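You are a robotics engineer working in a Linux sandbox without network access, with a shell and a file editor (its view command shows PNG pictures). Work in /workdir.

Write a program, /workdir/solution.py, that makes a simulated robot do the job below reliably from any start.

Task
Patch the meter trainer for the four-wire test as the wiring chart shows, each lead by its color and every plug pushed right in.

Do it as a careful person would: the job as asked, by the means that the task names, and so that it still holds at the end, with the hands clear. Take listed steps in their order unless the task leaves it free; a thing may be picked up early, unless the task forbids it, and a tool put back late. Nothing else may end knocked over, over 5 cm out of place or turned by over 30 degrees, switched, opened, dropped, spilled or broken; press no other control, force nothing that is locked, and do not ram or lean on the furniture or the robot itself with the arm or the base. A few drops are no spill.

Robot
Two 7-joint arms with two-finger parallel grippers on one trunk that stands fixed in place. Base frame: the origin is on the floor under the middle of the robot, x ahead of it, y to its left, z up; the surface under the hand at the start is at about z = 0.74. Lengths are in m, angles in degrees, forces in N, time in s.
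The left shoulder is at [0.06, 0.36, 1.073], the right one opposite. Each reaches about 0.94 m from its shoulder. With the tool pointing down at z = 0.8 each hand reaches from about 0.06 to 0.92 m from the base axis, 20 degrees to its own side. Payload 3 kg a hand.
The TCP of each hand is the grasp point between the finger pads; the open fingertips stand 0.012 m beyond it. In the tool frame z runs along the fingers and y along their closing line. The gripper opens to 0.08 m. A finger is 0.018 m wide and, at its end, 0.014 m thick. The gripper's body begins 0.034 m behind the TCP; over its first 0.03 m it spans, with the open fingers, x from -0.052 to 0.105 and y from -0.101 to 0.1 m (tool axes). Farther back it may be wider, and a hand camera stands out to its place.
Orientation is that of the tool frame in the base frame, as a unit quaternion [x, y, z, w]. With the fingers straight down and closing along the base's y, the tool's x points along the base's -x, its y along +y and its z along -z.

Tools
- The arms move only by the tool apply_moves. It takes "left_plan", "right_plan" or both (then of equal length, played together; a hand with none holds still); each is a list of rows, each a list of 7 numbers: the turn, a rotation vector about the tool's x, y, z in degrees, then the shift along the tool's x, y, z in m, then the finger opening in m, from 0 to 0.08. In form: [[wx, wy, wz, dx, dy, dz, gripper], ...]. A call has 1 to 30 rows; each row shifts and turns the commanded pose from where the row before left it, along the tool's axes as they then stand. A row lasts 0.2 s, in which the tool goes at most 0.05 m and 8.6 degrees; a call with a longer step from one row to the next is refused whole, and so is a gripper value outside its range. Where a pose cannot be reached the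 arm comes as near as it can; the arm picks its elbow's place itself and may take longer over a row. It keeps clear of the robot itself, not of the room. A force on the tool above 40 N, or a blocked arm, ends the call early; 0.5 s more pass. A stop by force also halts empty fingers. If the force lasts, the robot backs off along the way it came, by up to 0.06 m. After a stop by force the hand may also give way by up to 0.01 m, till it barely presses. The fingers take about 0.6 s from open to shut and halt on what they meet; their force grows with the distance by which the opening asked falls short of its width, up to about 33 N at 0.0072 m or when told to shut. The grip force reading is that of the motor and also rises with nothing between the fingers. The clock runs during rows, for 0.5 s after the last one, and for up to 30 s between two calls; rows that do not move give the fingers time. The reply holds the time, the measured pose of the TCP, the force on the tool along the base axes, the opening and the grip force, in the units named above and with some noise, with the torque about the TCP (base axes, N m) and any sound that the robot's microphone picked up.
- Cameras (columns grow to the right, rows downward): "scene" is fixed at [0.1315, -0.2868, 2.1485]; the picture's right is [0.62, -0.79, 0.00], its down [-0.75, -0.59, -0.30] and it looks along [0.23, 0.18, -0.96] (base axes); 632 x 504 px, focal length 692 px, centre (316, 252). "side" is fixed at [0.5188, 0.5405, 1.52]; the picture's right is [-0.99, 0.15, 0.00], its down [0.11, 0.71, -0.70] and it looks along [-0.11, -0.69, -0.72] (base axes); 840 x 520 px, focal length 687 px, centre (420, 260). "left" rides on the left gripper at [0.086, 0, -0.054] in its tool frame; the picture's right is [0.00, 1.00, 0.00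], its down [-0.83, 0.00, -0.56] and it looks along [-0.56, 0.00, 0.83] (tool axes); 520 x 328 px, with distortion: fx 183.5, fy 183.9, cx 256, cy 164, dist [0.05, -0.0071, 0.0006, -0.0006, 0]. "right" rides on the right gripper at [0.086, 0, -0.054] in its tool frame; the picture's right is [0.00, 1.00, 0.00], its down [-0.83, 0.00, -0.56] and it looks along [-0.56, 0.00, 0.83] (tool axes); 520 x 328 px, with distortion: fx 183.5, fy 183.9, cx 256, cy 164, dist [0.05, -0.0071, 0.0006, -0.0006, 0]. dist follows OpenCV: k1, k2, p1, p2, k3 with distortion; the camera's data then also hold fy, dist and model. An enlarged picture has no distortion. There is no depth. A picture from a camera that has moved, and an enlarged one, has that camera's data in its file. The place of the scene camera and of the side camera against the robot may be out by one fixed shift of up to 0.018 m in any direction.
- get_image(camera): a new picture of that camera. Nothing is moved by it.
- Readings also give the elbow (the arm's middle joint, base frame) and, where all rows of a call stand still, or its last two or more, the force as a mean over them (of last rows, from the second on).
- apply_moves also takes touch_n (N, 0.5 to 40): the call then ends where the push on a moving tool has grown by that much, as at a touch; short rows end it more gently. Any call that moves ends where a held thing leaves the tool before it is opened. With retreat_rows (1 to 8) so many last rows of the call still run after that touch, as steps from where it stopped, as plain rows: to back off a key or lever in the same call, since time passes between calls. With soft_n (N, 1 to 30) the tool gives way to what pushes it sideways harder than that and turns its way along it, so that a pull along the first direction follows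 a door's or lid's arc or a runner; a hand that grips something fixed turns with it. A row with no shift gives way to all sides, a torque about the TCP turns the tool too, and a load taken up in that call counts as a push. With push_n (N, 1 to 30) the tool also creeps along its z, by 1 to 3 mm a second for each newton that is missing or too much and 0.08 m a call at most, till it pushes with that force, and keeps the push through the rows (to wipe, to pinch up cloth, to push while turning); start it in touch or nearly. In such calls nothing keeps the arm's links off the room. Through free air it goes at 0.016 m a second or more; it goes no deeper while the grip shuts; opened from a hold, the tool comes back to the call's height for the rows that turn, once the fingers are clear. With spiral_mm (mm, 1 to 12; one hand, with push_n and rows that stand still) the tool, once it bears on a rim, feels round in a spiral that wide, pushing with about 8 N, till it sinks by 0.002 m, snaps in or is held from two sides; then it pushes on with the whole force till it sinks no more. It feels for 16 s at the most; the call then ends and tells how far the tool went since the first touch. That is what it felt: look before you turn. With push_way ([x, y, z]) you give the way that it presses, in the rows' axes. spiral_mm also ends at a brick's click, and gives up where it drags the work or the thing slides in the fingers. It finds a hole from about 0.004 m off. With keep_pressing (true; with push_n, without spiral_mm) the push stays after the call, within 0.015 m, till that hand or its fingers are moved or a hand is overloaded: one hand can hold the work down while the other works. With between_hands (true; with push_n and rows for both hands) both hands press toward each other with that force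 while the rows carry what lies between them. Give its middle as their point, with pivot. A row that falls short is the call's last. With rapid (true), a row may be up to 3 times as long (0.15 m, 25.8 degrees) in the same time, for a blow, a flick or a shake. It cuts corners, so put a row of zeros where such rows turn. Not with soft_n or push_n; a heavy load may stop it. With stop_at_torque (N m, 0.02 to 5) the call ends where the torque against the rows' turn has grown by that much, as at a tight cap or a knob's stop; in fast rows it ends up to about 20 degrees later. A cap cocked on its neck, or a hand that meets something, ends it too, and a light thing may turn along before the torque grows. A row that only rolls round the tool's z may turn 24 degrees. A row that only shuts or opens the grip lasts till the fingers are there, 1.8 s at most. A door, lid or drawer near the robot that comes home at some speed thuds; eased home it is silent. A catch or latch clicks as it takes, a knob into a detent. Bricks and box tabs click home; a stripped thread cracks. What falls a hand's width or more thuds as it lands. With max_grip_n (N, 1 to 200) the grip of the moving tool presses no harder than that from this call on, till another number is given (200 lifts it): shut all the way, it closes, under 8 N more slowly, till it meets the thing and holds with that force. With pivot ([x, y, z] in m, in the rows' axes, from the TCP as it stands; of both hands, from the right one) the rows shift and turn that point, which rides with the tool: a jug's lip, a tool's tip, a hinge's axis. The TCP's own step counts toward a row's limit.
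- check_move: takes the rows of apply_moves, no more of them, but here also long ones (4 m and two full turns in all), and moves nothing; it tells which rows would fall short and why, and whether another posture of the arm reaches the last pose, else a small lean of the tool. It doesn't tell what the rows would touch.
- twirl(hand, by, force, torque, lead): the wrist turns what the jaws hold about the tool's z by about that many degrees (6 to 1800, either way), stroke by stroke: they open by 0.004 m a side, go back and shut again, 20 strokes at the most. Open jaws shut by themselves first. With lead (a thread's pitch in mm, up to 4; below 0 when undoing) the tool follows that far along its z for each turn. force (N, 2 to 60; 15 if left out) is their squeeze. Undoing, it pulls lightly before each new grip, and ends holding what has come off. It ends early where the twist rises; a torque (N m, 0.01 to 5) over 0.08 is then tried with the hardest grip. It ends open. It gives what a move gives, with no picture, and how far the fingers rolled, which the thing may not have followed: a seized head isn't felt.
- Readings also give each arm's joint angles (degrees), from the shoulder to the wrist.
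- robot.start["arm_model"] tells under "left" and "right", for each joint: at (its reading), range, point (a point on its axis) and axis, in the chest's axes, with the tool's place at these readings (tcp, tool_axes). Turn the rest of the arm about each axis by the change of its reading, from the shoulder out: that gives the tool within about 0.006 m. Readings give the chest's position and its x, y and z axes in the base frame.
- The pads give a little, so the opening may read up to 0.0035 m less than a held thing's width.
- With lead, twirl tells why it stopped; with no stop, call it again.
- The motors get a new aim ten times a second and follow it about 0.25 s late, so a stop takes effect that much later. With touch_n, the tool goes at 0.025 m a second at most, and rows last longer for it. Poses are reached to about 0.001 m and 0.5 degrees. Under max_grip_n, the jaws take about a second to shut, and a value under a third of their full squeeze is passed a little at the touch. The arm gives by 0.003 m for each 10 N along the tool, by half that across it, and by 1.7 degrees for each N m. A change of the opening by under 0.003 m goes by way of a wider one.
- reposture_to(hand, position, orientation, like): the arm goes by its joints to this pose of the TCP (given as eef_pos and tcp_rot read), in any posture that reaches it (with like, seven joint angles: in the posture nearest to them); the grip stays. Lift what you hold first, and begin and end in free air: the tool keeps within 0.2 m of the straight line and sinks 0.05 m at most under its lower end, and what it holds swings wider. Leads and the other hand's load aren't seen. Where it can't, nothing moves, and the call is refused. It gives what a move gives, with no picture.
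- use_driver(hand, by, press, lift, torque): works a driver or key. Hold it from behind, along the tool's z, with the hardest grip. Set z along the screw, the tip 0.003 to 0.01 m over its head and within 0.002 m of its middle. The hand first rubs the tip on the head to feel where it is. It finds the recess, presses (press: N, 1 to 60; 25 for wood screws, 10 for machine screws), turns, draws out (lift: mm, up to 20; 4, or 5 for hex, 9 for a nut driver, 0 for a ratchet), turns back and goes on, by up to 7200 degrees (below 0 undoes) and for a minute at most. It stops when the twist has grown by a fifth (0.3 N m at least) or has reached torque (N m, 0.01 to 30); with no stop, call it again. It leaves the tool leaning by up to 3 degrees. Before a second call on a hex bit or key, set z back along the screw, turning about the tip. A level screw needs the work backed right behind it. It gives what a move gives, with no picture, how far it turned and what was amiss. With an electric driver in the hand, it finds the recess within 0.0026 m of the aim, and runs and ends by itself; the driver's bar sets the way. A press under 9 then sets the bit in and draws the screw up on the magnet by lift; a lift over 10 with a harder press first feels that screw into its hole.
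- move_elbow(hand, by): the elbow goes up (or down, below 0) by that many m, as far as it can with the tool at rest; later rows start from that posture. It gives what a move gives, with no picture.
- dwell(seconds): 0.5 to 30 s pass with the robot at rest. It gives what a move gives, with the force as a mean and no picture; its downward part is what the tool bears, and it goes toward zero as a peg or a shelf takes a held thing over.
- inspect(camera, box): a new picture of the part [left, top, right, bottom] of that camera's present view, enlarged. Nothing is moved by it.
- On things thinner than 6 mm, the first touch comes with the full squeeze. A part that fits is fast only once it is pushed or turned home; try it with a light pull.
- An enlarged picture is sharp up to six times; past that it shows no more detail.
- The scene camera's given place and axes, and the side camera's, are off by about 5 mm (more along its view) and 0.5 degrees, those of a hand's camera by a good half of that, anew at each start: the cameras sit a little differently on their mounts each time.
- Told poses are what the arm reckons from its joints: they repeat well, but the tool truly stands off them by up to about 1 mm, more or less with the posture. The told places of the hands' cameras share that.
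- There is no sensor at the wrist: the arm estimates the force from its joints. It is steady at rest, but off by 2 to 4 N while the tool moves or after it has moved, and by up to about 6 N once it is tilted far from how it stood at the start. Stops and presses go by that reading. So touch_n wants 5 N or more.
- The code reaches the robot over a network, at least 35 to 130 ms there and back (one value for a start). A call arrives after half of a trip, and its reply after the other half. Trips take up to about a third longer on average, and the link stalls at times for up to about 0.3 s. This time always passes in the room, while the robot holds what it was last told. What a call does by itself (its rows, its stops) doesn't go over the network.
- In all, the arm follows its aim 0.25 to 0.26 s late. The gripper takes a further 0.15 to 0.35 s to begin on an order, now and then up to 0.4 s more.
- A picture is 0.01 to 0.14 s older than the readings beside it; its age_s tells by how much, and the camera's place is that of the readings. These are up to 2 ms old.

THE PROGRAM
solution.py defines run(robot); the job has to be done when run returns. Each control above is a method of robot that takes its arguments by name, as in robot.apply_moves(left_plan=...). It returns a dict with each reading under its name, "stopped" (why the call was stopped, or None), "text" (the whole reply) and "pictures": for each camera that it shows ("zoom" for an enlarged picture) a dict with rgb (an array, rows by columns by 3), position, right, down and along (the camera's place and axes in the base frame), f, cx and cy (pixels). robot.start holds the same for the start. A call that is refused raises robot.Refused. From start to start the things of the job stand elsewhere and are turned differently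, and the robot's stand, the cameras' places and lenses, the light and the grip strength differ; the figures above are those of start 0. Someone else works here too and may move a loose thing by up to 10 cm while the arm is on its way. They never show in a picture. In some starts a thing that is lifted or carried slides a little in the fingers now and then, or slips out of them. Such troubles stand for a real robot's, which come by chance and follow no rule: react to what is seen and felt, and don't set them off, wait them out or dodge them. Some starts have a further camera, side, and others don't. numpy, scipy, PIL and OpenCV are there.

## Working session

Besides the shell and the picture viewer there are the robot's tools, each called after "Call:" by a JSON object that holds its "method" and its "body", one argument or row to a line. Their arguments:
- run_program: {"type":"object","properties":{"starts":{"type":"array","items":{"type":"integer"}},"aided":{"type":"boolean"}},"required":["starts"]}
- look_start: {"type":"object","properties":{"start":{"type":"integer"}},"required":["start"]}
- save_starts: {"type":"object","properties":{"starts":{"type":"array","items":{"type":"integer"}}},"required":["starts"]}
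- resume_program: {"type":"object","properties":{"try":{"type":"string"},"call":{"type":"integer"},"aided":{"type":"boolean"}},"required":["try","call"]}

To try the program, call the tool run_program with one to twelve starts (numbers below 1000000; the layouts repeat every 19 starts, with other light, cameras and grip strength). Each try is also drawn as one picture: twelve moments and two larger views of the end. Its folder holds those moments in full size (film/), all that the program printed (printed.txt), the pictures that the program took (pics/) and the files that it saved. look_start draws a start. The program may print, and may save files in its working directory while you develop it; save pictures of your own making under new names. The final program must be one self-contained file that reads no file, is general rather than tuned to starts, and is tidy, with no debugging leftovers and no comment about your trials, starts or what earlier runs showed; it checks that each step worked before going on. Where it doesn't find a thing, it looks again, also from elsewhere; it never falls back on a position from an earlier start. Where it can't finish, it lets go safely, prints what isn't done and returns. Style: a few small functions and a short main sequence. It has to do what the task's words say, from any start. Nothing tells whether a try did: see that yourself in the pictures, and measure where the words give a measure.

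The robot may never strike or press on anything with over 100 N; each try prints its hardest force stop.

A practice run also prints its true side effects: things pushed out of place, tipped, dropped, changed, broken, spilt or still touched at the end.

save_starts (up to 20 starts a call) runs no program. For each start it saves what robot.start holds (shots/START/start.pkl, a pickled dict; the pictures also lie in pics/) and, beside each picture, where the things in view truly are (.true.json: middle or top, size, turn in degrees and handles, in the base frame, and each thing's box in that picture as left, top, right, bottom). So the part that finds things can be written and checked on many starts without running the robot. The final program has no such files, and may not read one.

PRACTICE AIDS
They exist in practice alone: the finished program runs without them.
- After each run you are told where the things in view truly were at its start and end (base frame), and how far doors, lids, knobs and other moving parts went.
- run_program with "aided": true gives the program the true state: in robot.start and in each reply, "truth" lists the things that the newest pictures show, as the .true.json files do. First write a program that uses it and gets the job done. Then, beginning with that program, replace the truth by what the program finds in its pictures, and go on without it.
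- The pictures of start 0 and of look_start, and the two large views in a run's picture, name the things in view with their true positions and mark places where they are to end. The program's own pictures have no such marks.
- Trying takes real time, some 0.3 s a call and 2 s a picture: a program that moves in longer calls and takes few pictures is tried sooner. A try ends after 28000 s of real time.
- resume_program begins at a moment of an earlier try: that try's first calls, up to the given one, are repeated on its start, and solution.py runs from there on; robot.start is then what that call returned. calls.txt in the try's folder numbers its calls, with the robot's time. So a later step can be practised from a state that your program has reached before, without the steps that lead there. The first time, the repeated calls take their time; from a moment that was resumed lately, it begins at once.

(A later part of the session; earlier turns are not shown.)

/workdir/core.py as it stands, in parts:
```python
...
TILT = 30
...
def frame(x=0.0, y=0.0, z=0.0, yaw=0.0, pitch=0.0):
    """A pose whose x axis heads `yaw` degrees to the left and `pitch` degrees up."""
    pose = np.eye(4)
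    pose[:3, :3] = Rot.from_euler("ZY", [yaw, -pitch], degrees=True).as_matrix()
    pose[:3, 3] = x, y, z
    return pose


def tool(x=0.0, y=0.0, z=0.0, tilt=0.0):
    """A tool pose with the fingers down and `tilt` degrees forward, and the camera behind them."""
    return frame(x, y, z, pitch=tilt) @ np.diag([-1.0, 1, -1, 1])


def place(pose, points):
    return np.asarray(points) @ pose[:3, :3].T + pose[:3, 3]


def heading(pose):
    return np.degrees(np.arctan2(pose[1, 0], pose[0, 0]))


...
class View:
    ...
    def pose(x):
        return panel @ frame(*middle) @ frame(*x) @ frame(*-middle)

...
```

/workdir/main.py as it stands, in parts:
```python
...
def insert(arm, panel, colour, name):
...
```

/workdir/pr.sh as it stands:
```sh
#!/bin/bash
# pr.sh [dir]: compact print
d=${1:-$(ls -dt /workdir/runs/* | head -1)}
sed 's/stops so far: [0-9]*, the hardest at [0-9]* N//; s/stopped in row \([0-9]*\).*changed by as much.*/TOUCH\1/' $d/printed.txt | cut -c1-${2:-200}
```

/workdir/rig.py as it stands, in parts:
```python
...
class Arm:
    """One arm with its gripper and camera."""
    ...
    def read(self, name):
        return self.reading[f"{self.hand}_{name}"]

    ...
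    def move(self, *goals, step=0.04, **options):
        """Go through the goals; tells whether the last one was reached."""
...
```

```bash
cd /workdir; ./pr.sh runs/010_start0 190 | sed -n '/----- green/,/----- yellow/p' | cut -c1-190; python3 - <<'EOF'
import pickle,cv2,numpy as np
L=pickle.load(open('/workdir/runs/010_start0/log.pkl','rb'))
print([(n,k.get('box')) for n,k,p,t in L])
EOF
```

```text
----- green ['RESISTOR S-', 'VOLTMETER COM']
   #72 apply r [0.4409, -0.1361, 0.9283] F[0.0, -0.9, -1.4] w0.0223 J[-58, 79, 96, 135, -68, 88, 77]  
['(0.4832 -0.0781 0.7451 y-0.1 p-0.0)', '(0.4847 -0.1111 0.7451 y-30.1 p-0.0)']
   #74 apply r [0.5196, -0.1109, 0.8793] F[-0.4, -0.7, -1.1] w0.0262 J[-50, 78, 88, 126, -82, 81, 75]  
plug green (0.4862 -0.1125 0.7452 y-30.2 p0.1) 0.62 ([0.486, -0.113, 0.747], 238.0, 87)
   #76 apply r [0.4797, -0.1092, 0.7641] F[-0.8, -0.9, -1.6] w0.0262 J[80, 38, -45, 139, -43, 4, 117]  
   #77 apply r [0.4804, -0.1086, 0.7558] F[-0.6, -1.6, -1.7] w0.0262 J[82, 41, -46, 140, -34, 2, 111] {'touch_n': 5} TOUCH5
   #78 apply r [0.4803, -0.1085, 0.7576] F[-0.7, -0.8, -3.1] w0.0262 J[83, 41, -46, 140, -34, 2, 111]  
   #79 apply r [0.4802, -0.1086, 0.7576] F[-0.8, -1.0, -1.4] w0.0111 J[83, 41, -46, 140, -34, 2, 111]  
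   #80 apply r [0.4798, -0.1088, 0.8175] F[-1.3, -0.4, -2.9] w0.0111 J[93, 32, -55, 144, -24, 7, 98]  
   #81 apply r [0.5126, -0.2574, 0.7742] F[0.4, -0.8, -1.8] w0.0111 J[39, 33, -22, 153, 0, -33, 23]  
held (0.5202 -0.2571 0.7626 y-0.2 p-2.5) 0.65 ([0.52, -0.257, 0.763], -43.0, 89) panel (0.5649 0.1230 0.7794 y0.2 p0.0) 0.54
   #83 apply r [0.5198, -0.2583, 0.7846] F[0.7, 1.4, -2.1] w0.0111 J[42, 33, -26, 153, -4, -32, 26]  
   #84 apply r [0.5308, -0.2578, 0.7866] F[-1.1, -0.1, -2.0] w0.0111 J[41, 33, -26, 152, -4, -32, 26] {'touch_n': 22} TOUCH12
depth 0.0
   #85 apply r [0.5316, -0.258, 0.7869] F[0.4, -0.6, -0.9] w0.0221 J[41, 33, -26, 152, -3, -32, 26]  
   #86 apply r [0.505, -0.2587, 0.8791] F[0.0, -0.6, -2.0] w0.0221 J[43, 4, -30, 153, -2, 14, 16]  
true ([0.508, -0.279, 0.75], 133.0, 78)
----- green ['VOLTMETER COM']
   #88 apply r [0.4403, -0.1359, 0.9286] F[0.9, -0.8, -1.8] w0.0221 J[50, -1, -21, 142, 5, 48, 26]  
['(0.5115 -0.2806 0.7451 y-50.1 p-0.0)', '(0.5372 -0.0932 0.7451 y19.9 p0.0)']
   #90 apply r [0.5456, -0.281, 0.8807] F[0.1, 0.5, 0.0] w0.026 J[38, 10, -27, 139, 9, 31, 3]  
plug green (0.5091 -0.2792 0.7451 y-53.8 p0.2) 0.9 ([0.508, -0.279, 0.75], 133.0, 78)
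   #92 apply r [0.5039, -0.2755, 0.765] F[-1.0, -1.0, -2.2] w0.043 J[72, 46, -54, 152, -25, -22, 87]  
   #93 apply r [0.5036, -0.2764, 0.7554] F[-0.7, -1.0, -1.3] w0.043 J[71, 48, -52, 151, -24, -23, 87] {'touch_n': 5}  | stopped in row 5 (right hand): the force on the tool passed its limit 
   #94 apply r [0.5034, -0.2765, 0.7569] F[-0.4, -0.6, -1.9] w0.043 J[71, 48, -52, 151, -24, -23, 87]  
   #95 apply r [0.5034, -0.2765, 0.7568] F[-0.8, -0.7, -2.1] w0.0113 J[71, 48, -52, 151, -24, -23, 87]  
   #96 apply r [0.5038, -0.2757, 0.8166] F[0.7, 0.1, -2.6] w0.0113 J[78, 36, -62, 155, -26, -15, 82]  
   #97 apply r [0.5136, -0.361, 0.7934] F[-0.1, 0.3, -0.3] w0.0113 J[2, 27, -2, 157, 1, -32, 1]  
held (0.5205 -0.3611 0.7830 y-0.7 p-2.8) 0.19 ([0.52, -0.361, 0.785], 179.0, 78) panel (0.5645 0.1229 0.7800 y-0.0 p0.0) 0.25
   #99 apply r [0.5147, -0.3608, 0.7924] F[0.7, 0.7, -2.2] w0.0113 J[1, 27, -1, 156, 0, -33, 1]  
   #100 apply r [0.5404, -0.364, 0.7914] F[-0.1, 0.5, -2.4] w0.0113 J[0, 29, -1, 152, -1, -34, 1] {'touch_n': 22}  | TOUCH18
depth 11.0
   #101 apply r [0.5404, -0.3641, 0.7915] F[0.2, 0.4, -1.1] w0.0223 J[0, 29, -1, 152, -2, -33, 1]  
   #102 apply r [0.5042, -0.3645, 0.8794] F[0.3, 0.0, -1.6] w0.0223 J[-6, 2, 5, 154, 0, 14, -1]  
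true ([0.546, -0.363, 0.779], 178.0, 91)
----- yellow ['AMMETER COM', 'RESISTOR I+']
[(2, [102, 194, 409, 287]), (3, None), (5, [102, 195, 415, 290]), (6, None), (9, None), (11, [173, 13, 328, 149]), (18, [127, 192, 371, 296]), (23, [189, 124, 316, 186]), (25, None), (27, [165, 0, 340, 167]), (34, [128, 191, 371, 294]), (39, [189, 122, 316, 184]), (41, None), (43, [158, 0, 329, 167]), (50, [127, 190, 372, 295]), (55, [191, 130, 313, 190]), (57, None), (59, [174, 12, 330, 149]), (66, [125, 191, 371, 298]), (71, [189, 130, 311, 190]), (73, None), (75, [173, 0, 344, 165]), (82, [127, 188, 371, 294]), (87, [190, 130, 311, 189]), (89, None), (91, [161, 0, 337, 166]), (98, [134, 168, 363, 261]), (103, [190, 131, 312, 190]), (106, None), (108, [168, 1, 318, 158]), (115, [131, 191, 373, 295]), (120, [193, 131, 313, 189]), (122, None), (124, [164, 0, 338, 168]), (131, [133, 191, 374, 295]), (136, [191, 126, 316, 186]), (139, None), (142, [168, 2, 317, 157]), (149, [133, 193, 375, 297]), (154, [194, 133, 315, 191]), (157, None), (159, [173, 0, 343, 166]), (166, [127, 190, 370, 294]), (171, [190, 130, 312, 189])]
```

```bash
cd /workdir; cat > tmp/kin.py <<'EOF'
import pickle,numpy as np,sys
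sys.path.insert(0,'/workdir')
from core import *
S=pickle.load(open('/workdir/shots/0/start.pkl','rb'))
M=S['arm_model']['right']; CH=np.array(S['chest position'])
AT=np.array(M['at']); RG=np.array(M['range']); PT=np.array(M['point'])+CH; AX=np.array(M['axis']); AX/=np.linalg.norm(AX,axis=1,keepdims=True)
T0=np.eye(4); T0[:3,3]=np.array(M['tcp'])+CH; T0[:3,:3]=np.array(M['tool_axes']).T
def fk(q):
    T=np.eye(4); pts=[];axs=[]
    for p,a,d in zip(PT,AX,np.radians(q-AT)):
        pts.append(place(T,p)); axs.append(T[:3,:3]@a)
        K=np.array([[0,-a[2],a[1]],[a[2],0,-a[0]],[-a[1],a[0],0]]); R=np.eye(3)+np.sin(d)*K+(1-np.cos(d))*K@K
        J=np.eye(4);J[:3,:3]=R;J[:3,3]=p-R@p; T=T@J
    T=T@T0; pts=np.array(pts);axs=np.array(axs)
    return T,np.vstack([np.cross(axs,T[:3,3]-pts).T,axs.T]),pts
def ik(goal,q,it=60,null=None):
    q=np.array(q,float)
    for _ in range(it):
        T,J,_p=fk(q); e=np.r_[goal[:3,3]-T[:3,3],Rot.from_matrix(goal[:3,:3]@T[:3,:3].T).as_rotvec()]
        if np.abs(e).max()<1e-5: break
        d=J.T@np.linalg.solve(J@J.T+1e-4*np.eye(6),e); d*=min(1,0.3/np.abs(d).max()); q+=np.degrees(d)
    return q,np.abs(e).max()
def selfmotion(goal,q):
    q,e=ik(goal,q); out=[]
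    if e>1e-3: return out
    n0=None; q0=q.copy()
    for i in range(400):
        T,J,p=fk(q); n=np.linalg.svd(J)[2][-1]
        if n0 is not None and n@n0<0: n=-n
        n0=n; out.append((q.copy(),p[3],np.linalg.svd(J*np.r_[1,1,1,.3,.3,.3][:,None])[1][-1]))
        q,e=ik(goal,q+8*n,10)
        if i>5 and np.abs((q-q0+180)%360-180).max()<5: break
    return out
def wrap(q):
    mid=RG.mean(1); return (q-mid+180)%360-180+mid
def margin(q):
    q=wrap(q); return min((q-RG[:,0]).min(),(RG[:,1]-q).min())
if __name__=='__main__':
    print(fk(np.array([-61, 50, 62, 155, -137, 48, 114.]))[0][:3,3])
    for goal in [tool(0.51,-0.26,0.79,30), frame(0.43,-0.22,0.756,-40)@tool(tilt=30), frame(0.43,-0.22,0.756,40)@tool(tilt=30)]:
        print('goal',goal[:3,3],heading(goal))
        for seed in ([39,33,-22,153,0,-33,23],[-68,81,71,142,-134,66,87]):
            o=selfmotion(goal,seed)
            for q,el,sv in o[::3]:
                if margin(q)>-3: print(np.round(wrap(q)).astype(int),np.round(el,2),'m%.0f sv%.3f'%(margin(q),sv))
            print()
EOF
python3 tmp/kin.py
```

```text
[ 0.42503839 -0.22774748  0.76267295]
goal [ 0.51 -0.26  0.79] 180.0
[ 39  30 -23 155   0 -31  22] [ 0.25 -0.24  1.31] m2 sv0.089
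[ 49  33 -35 155 -13 -32  36] [ 0.25 -0.22  1.3 ] m1 sv0.096
[ 58  37 -46 154 -25 -33  50] [ 0.24 -0.19  1.29] m-0 sv0.099
[  1  30  21 152  33 -36 -16] [ 0.29 -0.33  1.31] m-3 sv0.078
[ 14  29   7 154  24 -33  -5] [ 0.27 -0.3   1.31] m-0 sv0.079
[ 25  28  -6 155  13 -32   7] [ 0.26 -0.27  1.31] m1 sv0.082

[ -78   78   70  148 -132   62   83] [ 0.2  -0.65  1.11] m21 sv0.142
[ -71   62   68  146 -129   50   94] [ 0.23 -0.61  1.2 ] m25 sv0.126
[ -62   47   62  144 -127   38  104] [ 0.24 -0.55  1.26] m15 sv0.109
[ -50   36   53  142 -128   28  114] [ 0.25 -0.49  1.3 ] m5 sv0.093
[   8   23    0  135 -148    8 -204] [ 0.26 -0.33  1.33] m5 sv0.056
[  21   24  -10  133 -157    6 -190] [ 0.25 -0.3   1.33] m7 sv0.056
[  51   29  -31  132  167    5 -140] [ 0.23 -0.22  1.32] m-3 sv0.069
[  60   32  -37  134  155    7 -122] [ 0.21 -0.19  1.31] m9 sv0.071
[  70   36  -44  136  144   10 -106] [ 0.19 -0.16  1.3 ] m20 sv0.074
[ 81  42 -51 138 135  16 -90] [ 0.16 -0.12  1.27] m29 sv0.080
[ 91  51 -59 141 130  24 -76] [ 0.13 -0.08  1.24] m33 sv0.090
[100  64 -64 144 127  35 -63] [ 0.08 -0.05  1.18] m30 sv0.104
[108  80 -67 146 128  47 -52] [ 0.03 -0.04  1.1 ] m19 sv0.122
[115  95 -68 148 131  60 -42] [-0.   -0.05  1.01] m4 sv0.139
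[ -86   97   70  151 -139   75   71] [ 0.16 -0.66  1.01] m2 sv0.141

goal [ 0.43  -0.22   0.756] 140.0
[ 87  43 -36 151  62  -7  37] [ 0.12 -0.1   1.26] m23 sv0.041
[ 87  42 -38 154  44  -8  52] [ 0.13 -0.11  1.27] m20 sv0.063
[ 88  41 -42 156  26  -9  68] [ 0.13 -0.11  1.27] m18 sv0.086
[ 89  41 -47 157   8  -9  82] [ 0.13 -0.11  1.27] m17 sv0.108
[ 89  42 -52 157 -11  -9  97] [ 0.13 -0.11  1.27] m17 sv0.126
[ 89  43 -56 156 -29  -9 112] [ 0.13 -0.11  1.27] m7 sv0.106
[  81   38  -55  147  -81   -2 -204] [ 0.16 -0.14  1.29] m5 sv0.026
[  68   30  -44  146  -89    8 -201] [ 0.19 -0.19  1.32] m8 sv0.041
[  52   25  -29  147  -93   16 -201] [ 0.21 -0.23  1.33] m8 sv0.057
[  36   22  -13  147  -95   22 -202] [ 0.23 -0.26  1.33] m7 sv0.070
[  19   22    3  147  -97   28 -203] [ 0.24 -0.29  1.34] m6 sv0.082
[   3   23   19  147  -99   33 -204] [ 0.25 -0.32  1.33] m5 sv0.093
[ -14   26   35  148 -102   40 -206] [ 0.27 -0.36  1.33] m3 sv0.106
[ -29   33   49  148 -105   49 -208] [ 0.28 -0.41  1.31] m1 sv0.120
[ -42   44   60  149 -109   61 -212] [ 0.29 -0.47  1.27] m-3 sv0.135
[132  93 -60 148 105  49  25] [-0.09 -0.08  1.02] m6 sv0.123
[123  78 -58 147 100  34  22] [-0.05 -0.05  1.1 ] m21 sv0.095
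[112  64 -53 147  94  19  19] [ 0.   -0.05  1.16] m27 sv0.064
[101  53 -45 146  88   6  18] [ 0.06 -0.07  1.22] m28 sv0.036
[ 90  45 -37 148  76  -4  25] [ 0.11 -0.09  1.25] m26 sv0.026

[ -41   42   59  149 -108   59 -211] [ 0.29 -0.47  1.28] m-2 sv0.133
[ -27   32   48  148 -104   48 -208] [ 0.28 -0.4   1.31] m1 sv0.119
[ -12   26   33  148 -101   39 -206] [ 0.26 -0.36  1.33] m3 sv0.104
[   4   23   18  147  -99   33 -204] [ 0.25 -0.32  1.33] m5 sv0.092
[  21   22    2  147  -97   27 -203] [ 0.24 -0.29  1.34] m6 sv0.081
[  38   22  -15  147  -95   22 -202] [ 0.23 -0.26  1.33] m7 sv0.069
[  54   25  -30  147  -93   15 -201] [ 0.21 -0.22  1.33] m8 sv0.056
[  70   31  -45  146  -89    7 -201] [ 0.19 -0.18  1.31] m8 sv0.039
[  82   39  -56  148  -80   -3 -205] [ 0.16 -0.14  1.29] m4 sv0.026
[ 89  43 -55 156 -27  -9 111] [ 0.13 -0.11  1.27] m8 sv0.109
[ 89  42 -51 157  -9  -9  96] [ 0.13 -0.11  1.27] m17 sv0.124
[ 88  41 -46 157   9  -9  81] [ 0.13 -0.11  1.27] m17 sv0.106
[ 87  41 -42 156  28  -9  66] [ 0.13 -0.11  1.27] m18 sv0.084
[ 87  42 -38 154  46  -8  51] [ 0.13 -0.1   1.27] m20 sv0.061
[ 87  43 -36 151  63  -7  35] [ 0.12 -0.1   1.26] m23 sv0.039
[ 92  47 -39 147  80  -2  22] [ 0.1  -0.08  1.24] m27 sv0.025
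[104  55 -47 146  90   9  18] [ 0.05 -0.06  1.21] m28 sv0.043
[115  68 -54 147  96  23  19] [-0.01 -0.05  1.15] m27 sv0.072
[125  82 -59 148 101  38  22] [-0.06 -0.06  1.08] m17 sv0.102
[134  97 -60 149 106  53  26] [-0.1  -0.09  1.  ] m2 sv0.130

goal [ 0.43  -0.22   0.756] -140.0

[ -77   72   58  151 -137   37   53] [ 0.2  -0.65  1.13] m23 sv0.110
[ -68   60   56  148 -141   27   68] [ 0.24 -0.61  1.19] m23 sv0.103
[ -58   50   52  146 -147   20   84] [ 0.26 -0.56  1.24] m17 sv0.101
[ -49   42   48  144 -156   15  102] [ 0.27 -0.51  1.27] m8 sv0.100
[ -39   37   43  142 -167   13  120] [ 0.28 -0.47  1.29] m-3 sv0.096
[  -6   25   23  143  163   14 -190] [ 0.27 -0.35  1.33] m1 sv0.072
[   8   23   11  144  156   16 -177] [ 0.25 -0.32  1.33] m8 sv0.071
[  24   22   -2  145  150   18 -166] [ 0.24 -0.28  1.33] m14 sv0.074
[  40   23  -15  146  145   22 -157] [ 0.22 -0.25  1.33] m19 sv0.080
[  56   25  -29  148  142   26 -148] [ 0.2  -0.22  1.33] m22 sv0.089
[  72   30  -42  149  139   31 -138] [ 0.18 -0.18  1.32] m25 sv0.099
[  87   38  -53  151  137   38 -127] [ 0.14 -0.13  1.29] m23 sv0.112
[  99   50  -60  153  137   48 -116] [ 0.09 -0.08  1.24] m21 sv0.121
[ 109   65  -64  155  139   58 -104] [ 0.03 -0.05  1.18] m19 sv0.131
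[117  80 -64 157 143  69 -92] [-0.02 -0.04  1.09] m17 sv0.137
[126  95 -61 159 149  78 -81] [-0.06 -0.07  1.01] m4 sv0.127
[ -92   93   57  154 -137   53   33] [ 0.12 -0.68  1.01] m6 sv0.127
[ -82   79   59  152 -136   42   46] [ 0.17 -0.67  1.09] m20 sv0.115
```

```bash
cd /workdir; cat > tmp/k2.py <<'EOF'
import sys; sys.path.insert(0,'/workdir/tmp')
from kin import *
for goal in [tool(0.45,-0.25,0.95,10), tool(0.45,-0.25,0.95,30)]:
    print('goal',goal[:3,3],heading(goal))
    for seed in ([0,0,0,140,0,40,0],[-68,81,71,142,-134,66,87]):
        o=selfmotion(goal,seed)
        for q,el,sv in o[::3]:
            if margin(q)>3: print(np.round(wrap(q)).astype(int),np.round(el,2),'m%.0f sv%.3f'%(margin(q),sv))
        print()
EOF
python3 tmp/k2.py
```

```text
goal [ 0.45 -0.25  0.95] 180.0
[  7 -17  10 160   0  27  17] [ 0.05 -0.35  1.4 ] m14 sv0.105
[ -6 -18  25 160  10  27  10] [ 0.04 -0.32  1.4 ] m14 sv0.101
[-19 -20  40 159  20  29   2] [ 0.03 -0.29  1.39] m15 sv0.099
[-31 -25  54 158  33  31  -6] [ 0.02 -0.26  1.38] m16 sv0.102
[-42 -32  65 157  46  37 -15] [ 0.01 -0.21  1.36] m17 sv0.113
[-50 -44  73 155  58  46 -24] [-0.01 -0.16  1.32] m19 sv0.130
[-55 -58  77 154  69  58 -30] [-0.02 -0.1   1.26] m20 sv0.146
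[-59 -74  78 153  78  73 -34] [-0.02 -0.06  1.18] m21 sv0.160
[-63 -91  78 152  86  88 -36] [-0.01 -0.04  1.09] m8 sv0.153
[ 96 -85 -77 152 -85  88  69] [ 0.17 -0.66  1.12] m14 sv0.155
[ 92 -68 -77 153 -78  72  67] [ 0.15 -0.64  1.21] m21 sv0.160
[ 87 -52 -74 154 -69  58  64] [ 0.13 -0.6   1.28] m20 sv0.144
[ 80 -39 -69 155 -58  46  57] [ 0.11 -0.54  1.34] m19 sv0.125
[ 70 -28 -59 157 -47  37  50] [ 0.09 -0.49  1.37] m17 sv0.111
[ 58 -22 -46 158 -35  32  42] [ 0.08 -0.45  1.39] m16 sv0.104
[ 45 -19 -32 159 -25  29  35] [ 0.07 -0.42  1.39] m15 sv0.104
[ 31 -17 -16 160 -16  28  28] [ 0.06 -0.39  1.4 ] m14 sv0.105
[ 17 -16  -1 160  -6  27  21] [ 0.05 -0.36  1.4 ] m14 sv0.106

[-86  75 103 153 -81  78  68] [ 0.16 -0.65  1.17] m21 sv0.159
[-91  59 104 153 -73  64  65] [ 0.14 -0.62  1.26] m21 sv0.153
[-97  44 108 155 -63  51  60] [ 0.11 -0.57  1.32] m19 sv0.132
[-105   32  116  156  -51   40   53] [ 0.09 -0.51  1.36] m18 sv0.116
[-117   24  128  158  -40   34   45] [ 0.08 -0.46  1.38] m16 sv0.106
[-130   20  142  159  -29   30   37] [ 0.07 -0.43  1.39] m15 sv0.103
[-144   17  157  159  -19   28   31] [ 0.06 -0.4   1.4 ] m7 sv0.104
[ 149   25 -127  158   32   31   -6] [ 0.02 -0.26  1.38] m15 sv0.101
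[ 139   32 -116  157   45   36  -15] [ 0.01 -0.21  1.36] m17 sv0.112
[ 131   43 -108  155   58   45  -23] [-0.01 -0.16  1.32] m19 sv0.129
[ 125   57 -103  154   69   58  -30] [-0.02 -0.11  1.26] m20 sv0.145
[ 121   73 -102  153   77   72  -34] [-0.02 -0.06  1.18] m21 sv0.160
[ 117   90 -102  152   85   87  -36] [-0.01 -0.04  1.09] m9 sv0.154
[-84  86 103 152 -86  88  69] [ 0.17 -0.66  1.12] m13 sv0.155

goal [ 0.45 -0.25  0.95] 180.0
[-13 -19  30 171 -12  -3  30] [ 0.03 -0.31  1.39] m3 sv0.044
[-12 -19  24 170 -31  -2  44] [ 0.04 -0.32  1.4 ] m4 sv0.035
[ -8 -17  16 167 -48   0  57] [ 0.04 -0.33  1.4 ] m7 sv0.028
[  2 -16   4 165 -62   2  68] [ 0.05 -0.35  1.4 ] m9 sv0.027
[ 17 -16 -11 164 -71   6  74] [ 0.06 -0.38  1.4 ] m10 sv0.034
[ 32 -17 -27 163 -77  10  78] [ 0.06 -0.4   1.4 ] m11 sv0.043
[ 48 -21 -43 162 -82  16  81] [ 0.07 -0.44  1.39] m12 sv0.055
[ 63 -28 -57 162 -87  24  83] [ 0.07 -0.49  1.37] m12 sv0.069
[ 74 -39 -68 162 -92  37  83] [ 0.09 -0.55  1.34] m12 sv0.088
[ 81 -55 -74 162 -98  51  81] [ 0.1  -0.61  1.27] m12 sv0.112
[  86  -71  -78  163 -103   67   78] [ 0.12 -0.66  1.19] m11 sv0.136
[  89  -88  -80  164 -109   82   75] [ 0.13 -0.68  1.1 ] m10 sv0.126
[-49 -93  86 163 104  69 -35] [-0.08 -0.07  1.06] m6 sv0.131
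[-48 -76  84 162  98  53 -37] [-0.08 -0.08  1.16] m12 sv0.119
[-46 -59  82 162  93  38 -39] [-0.07 -0.11  1.25] m12 sv0.092
[-42 -43  78 162  86  22 -39] [-0.04 -0.16  1.32] m12 sv0.065
[-35 -29  71 163  76   9 -34] [-0.   -0.22  1.36] m11 sv0.050
[-27 -23  61 165  62   2 -25] [ 0.02 -0.26  1.38] m9 sv0.050
[-20 -20  52 168  46  -1 -12] [ 0.02 -0.28  1.39] m6 sv0.051
[-15 -20  44 170  29  -2   1] [ 0.03 -0.29  1.39] m4 sv0.053
[-13 -20  37 171  10  -3  14] [ 0.03 -0.3   1.39] m3 sv0.051

[ -94   74  102  163 -104   69   78] [ 0.12 -0.66  1.18] m11 sv0.138
[-98  57 105 162 -99  54  81] [ 0.1  -0.62  1.26] m12 sv0.116
[-104   42  111  162  -93   39   82] [ 0.09 -0.56  1.33] m12 sv0.092
[-115   29  121  162  -88   26   83] [ 0.08 -0.5   1.37] m12 sv0.072
[-129   21  135  162  -83   17   81] [ 0.07 -0.44  1.39] m12 sv0.057
[-145   18  150  163  -78   11   79] [ 0.06 -0.41  1.4 ] m11 sv0.045
[ 156   21 -122  166   57    1  -20] [ 0.02 -0.27  1.38] m8 sv0.050
[ 148   26 -112  164   72    6  -31] [ 0.01 -0.23  1.37] m10 sv0.049
[ 140   38 -104  162   83   17  -38] [-0.02 -0.18  1.34] m12 sv0.057
[135  53 -99 162  91  32 -39] [-0.06 -0.13  1.27] m12 sv0.082
[133  70 -96 162  96  48 -38] [-0.08 -0.09  1.19] m12 sv0.110
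[131  87 -95 163 102  63 -36] [-0.09 -0.07  1.1 ] m11 sv0.134
[ -90   94   99  164 -111   87   73] [ 0.14 -0.68  1.07] m5 sv0.120
```

```bash
cd /workdir; cat > tmp/t_kin.py <<'EOF'

GRIP = tool(-0.007, 0, 0.010, TILT)
def up(pose, dz): return frame(z=dz) @ pose
def long_rows(start, goals):
    rows = []
    for goal in goals:
        turn = Rot.from_matrix(start[:3, :3].T @ goal[:3, :3]).as_rotvec(degrees=True)
        shift = start[:3, :3].T @ (goal[:3, 3] - start[:3, 3])
        rows.append([*map(float, turn), *map(float, shift), 0.02]); start = goal
    return rows
def run(robot):
    import time
    a = Arm(robot, 'right'); l = Arm(robot, 'left')
    l.move(tool(0.4, 0.52, 1.0, 10))
    res = {}
    for name, like in dict(OUT=[-86,75,103,153,-81,78,68], IN=[110,55,-90,150,70,55,-30], UP=[7,-17,10,160,0,27,17]).items():
        p = tool(0.47, -0.25, 0.93, 0)
        t0 = a.reading['time']
        a.reading = robot.reposture_to(hand='right', position=list(p[:3, 3]), orientation=list(Rot.from_matrix(p[:3, :3]).as_quat()), like=like)
        a.aim = a.pose()
        print(name, a.read('joint angles'), a.read('elbow'), a.reading['time'] - t0, a.reading['stopped'])
        first = True
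        for x in (0.42, 0.52, 0.62, 0.70):
            line = ''
            for y in (-0.45, -0.3, -0.15, 0, 0.12):
                for yaw in (-60, -35, 0, 35, 60):
                    plug = frame(x, y, 0.746, yaw); g = plug @ GRIP
                    jack = frame(np.clip(x + 0.12, 0.565, 0.765), y + (0.15 if y < -0.2 else -0.15), 0.78)
                    goals = [tool(x + 0.035, y, 0.88), up(g, 0.1), g, up(g, 0.12), jack @ frame(-0.12, 0, 0.09) @ GRIP, jack @ frame(-0.047, 0, -0.016) @ GRIP, jack @ frame(-0.013) @ GRIP]
                    r = robot.check_move(right_plan=long_rows(a.aim, goals))
                    res[name, x, y, yaw] = r['text']
                    if first: print(r.keys(), r['text']); first = False
    import pickle; pickle.dump(res, open('kin.pkl', 'wb'))
EOF
cat core.py rig.py tmp/t_kin.py > solution.py
```

```text
(no output)
```

Call:
{"method": "run_program", "body": {
  "starts": [0]
}}

```text
start 0: the program ran to its end; ended at 54 s after 304 calls; force stops 0; side effects: none; picture: runs/011_start0/film.png
truly, at the start (base frame, m): black patch lead middle [0.296, -0.057, 0.742]; black banana plug middle [0.411, -0.001, 0.746], turned -78.0 degrees; black banana plug middle [0.424, -0.06, 0.746], turned -78.0 degrees; red patch lead middle [0.319, -0.266, 0.744]; red banana plug middle [0.432, -0.222, 0.746], turned -86.0 degrees; red banana plug middle [0.45, -0.276, 0.746], turned -81.0 degrees; yellow patch lead middle [0.32, 0.078, 0.742]; yellow banana plug middle [0.436, 0.131, 0.746], turned -79.0 degrees; yellow banana plug middle [0.447, 0.072, 0.746], turned -79.0 degrees; blue patch lead middle [0.422, -0.488, 0.742]; blue banana plug middle [0.519, -0.405, 0.746], turned -63.0 degrees; blue banana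 plug middle [0.546, -0.459, 0.746], turned -63.0 degrees; green patch lead middle [0.369, -0.176, 0.744]; green banana plug middle [0.479, -0.108, 0.746], turned -70.0 degrees; green banana plug middle [0.495, -0.165, 0.746], turned -77.0 degrees; wiring chart middle [0.85, -0.182, 0.921], turned -103.0 degrees
truly, at the end (base frame, m): black patch lead middle [0.296, -0.057, 0.742]; black banana plug middle [0.411, -0.001, 0.746], turned -78.0 degrees; black banana plug middle [0.424, -0.06, 0.746], turned -78.0 degrees; red patch lead middle [0.319, -0.266, 0.744]; red banana plug middle [0.432, -0.222, 0.746], turned -86.0 degrees; red banana plug middle [0.45, -0.276, 0.746], turned -81.0 degrees; yellow patch lead middle [0.32, 0.078, 0.742]; yellow banana plug middle [0.436, 0.131, 0.746], turned -79.0 degrees; yellow banana plug middle [0.447, 0.072, 0.746], turned -79.0 degrees; blue patch lead middle [0.422, -0.488, 0.742]; blue banana plug middle [0.519, -0.405, 0.746], turned -63.0 degrees; blue banana plug middle [0.546, -0.459, 0.746], turned -63.0 degrees; green patch lead middle [0.369, -0.176, 0.744]; green banana plug middle [0.479, -0.108, 0.746], turned -70.0 degrees; green banana plug middle [0.495, -0.165, 0.746], turned -77.0 degrees; feeder deck middle [0.63, 0.595, 0.759], turned -90.0 degrees
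OUT [-80.1, 70.2, 97.5, 144.1, -72.1, 78.3, 63.7] [0.191, -0.6351, 1.1902] 6.9 None
dict_keys(['stopped', 'text', 'right hand would fall short', 'pictures']) right hand would fall short: row 2, 3, 4, 5 (row 2: the arm would meet the robot's body; short by 0.005 m and 8.0 degrees; another posture of the arm reaches the last pose)
IN [113.4, 50.6, -97.1, 145.6, 60.0, 61.9, -27.2] [0.0411, -0.1089, 1.281] 19.299999999999997 None
dict_keys(['stopped', 'text', 'every row is in reach', 'pictures']) every row is in reach
UP [-0.8, -7.5, 16.3, 150.7, 3.5, 36.8, 12.6] [0.0979, -0.3372, 1.3968] 15.900000000000002 None
dict_keys(['stopped', 'text', 'every row is in reach', 'pictures']) every row is in reach
```

```bash
cd /workdir; python3 - <<'EOF'
import pickle,re
R=pickle.load(open('runs/011_start0/kin.pkl','rb'))
print('            y=-.45          -.3            -.15           0              .12')
for name in 'OUT IN UP'.split():
    for x in (0.42,0.52,0.62,0.70):
        line=f'{name:3s} {x:.2f} '
        for y in (-0.45,-0.3,-0.15,0,0.12):
            for yaw in (-60,-35,0,35,60):
                t=R[name,x,y,yaw]
                if 'every row' in t: line+=' . '
                else:
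                    m=re.search(r'row ([\d, ]+) \(row \d+: (.*?);',t)
                    why=m.group(2); c='B' if 'body' in why else 'J' if 'joint' in why else 'R'
                    line+=f'{c}{m.group(1)[0]}{m.group(1)[-1]}'
            line+='|'
        print(line)
print(set(re.sub(r'[\d.]+','#',t) for t in R.values() if 'row 2, 3, 4, 5 ' in t or 'row 6' in t))
EOF
```

```text
            y=-.45          -.3            -.15           0              .12
OUT 0.42 B25B45 . J66J66|J25J25 .  .  . |J66J66J66 .  . | .  .  .  .  . | .  .  .  .  . |
OUT 0.52  .  .  .  .  . | .  .  .  .  . | .  .  .  .  . | .  .  .  .  . | .  .  .  .  . |
OUT 0.62  .  .  .  .  . | .  .  .  .  . | .  .  .  .  . | .  .  .  .  . | .  .  .  .  . |
OUT 0.70  .  .  .  .  . | .  .  .  .  . | .  .  .  .  . | .  .  .  .  . |R14R12R11R11R11|
IN  0.42  .  .  .  .  . | .  .  .  .  . | .  .  .  .  . | .  .  .  .  . | .  .  .  .  . |
IN  0.52  .  .  .  .  . | .  .  .  .  . | .  .  .  .  . | .  .  .  .  . | .  .  .  .  . |
IN  0.62  .  .  .  .  . | .  .  .  .  . | .  .  .  .  . | .  .  .  .  . | .  .  .  .  . |
IN  0.70  .  .  .  .  . | .  .  .  .  . | .  .  .  .  . | .  .  .  .  . |R14R12R11R11R11|
UP  0.42  .  .  .  .  . | .  .  .  .  . | .  .  .  .  . | .  .  .  .  . | .  .  .  .  . |
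UP  0.52  .  .  .  .  . | .  .  .  .  . | .  .  .  .  . | .  .  .  .  . | .  .  .  .  . |
UP  0.62  .  .  .  .  . | .  .  .  .  . | .  .  .  .  . | .  .  .  .  . | .  .  .  .  . |
UP  0.70  .  .  .  .  . | .  .  .  .  . | .  .  .  .  . | .  .  .  .  . |R14R12R11R11R11|
{'right hand would fall short: row #, #, #, # (row #: joint #, # at its end (# is at the shoulder); short by # m and # degrees; another posture of the arm reaches the last pose)', "right hand would fall short: row #, #, #, # (row #: the arm would meet the robot's body; short by # m and # degrees; another posture of the arm reaches the last pose)", 'right hand would fall short: row #, #, #, # (row #: joint # at its end (# is at the shoulder); short by # m and # degrees; another posture of the arm reaches the last pose)', 'right hand would fall short: row # (row #: joint # at its end (# is at the shoulder); short by # m and # degrees; another posture of the arm reaches the last pose)', 'right hand would fall short: row # (row #: joint #, # at its end (# is at the shoulder); short by # m and # degrees; another posture of the arm reaches the last pose)'}
```

```bash
cd /workdir; python3 - <<'EOF'
import pickle,cv2,numpy as np
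L=pickle.load(open('/workdir/runs/010_start0/log.pkl','rb'))
D={n:p for n,k,p,t in L}
def m(ns,cols,out):
    ims=[]
    for n in ns:
        im=np.ascontiguousarray(D[n]['rgb'][::-1,::-1,::-1]); im=cv2.copyMakeBorder(im,0,max(0,330-im.shape[0]),0,max(0,522-im.shape[1]),0)[:330,:522].copy()
        cv2.putText(im,str(n),(3,14),0,0.5,(0,255,255),1); ims.append(im)
    cv2.imwrite(out,np.vstack([np.hstack(ims[k:k+cols]) for k in range(0,len(ims),cols)]))
m([18,50,82,131,149,166],3,'tmp/m.png'); m([75,91,59,142,159,39],3,'tmp/m2.png')
print([D[n]['rgb'].shape for n in (18,75)], D[18]['f'], D[75]['f'])
EOF
```

```text
[(327, 520, 3), (327, 520, 3)] 399.5 376.4
```

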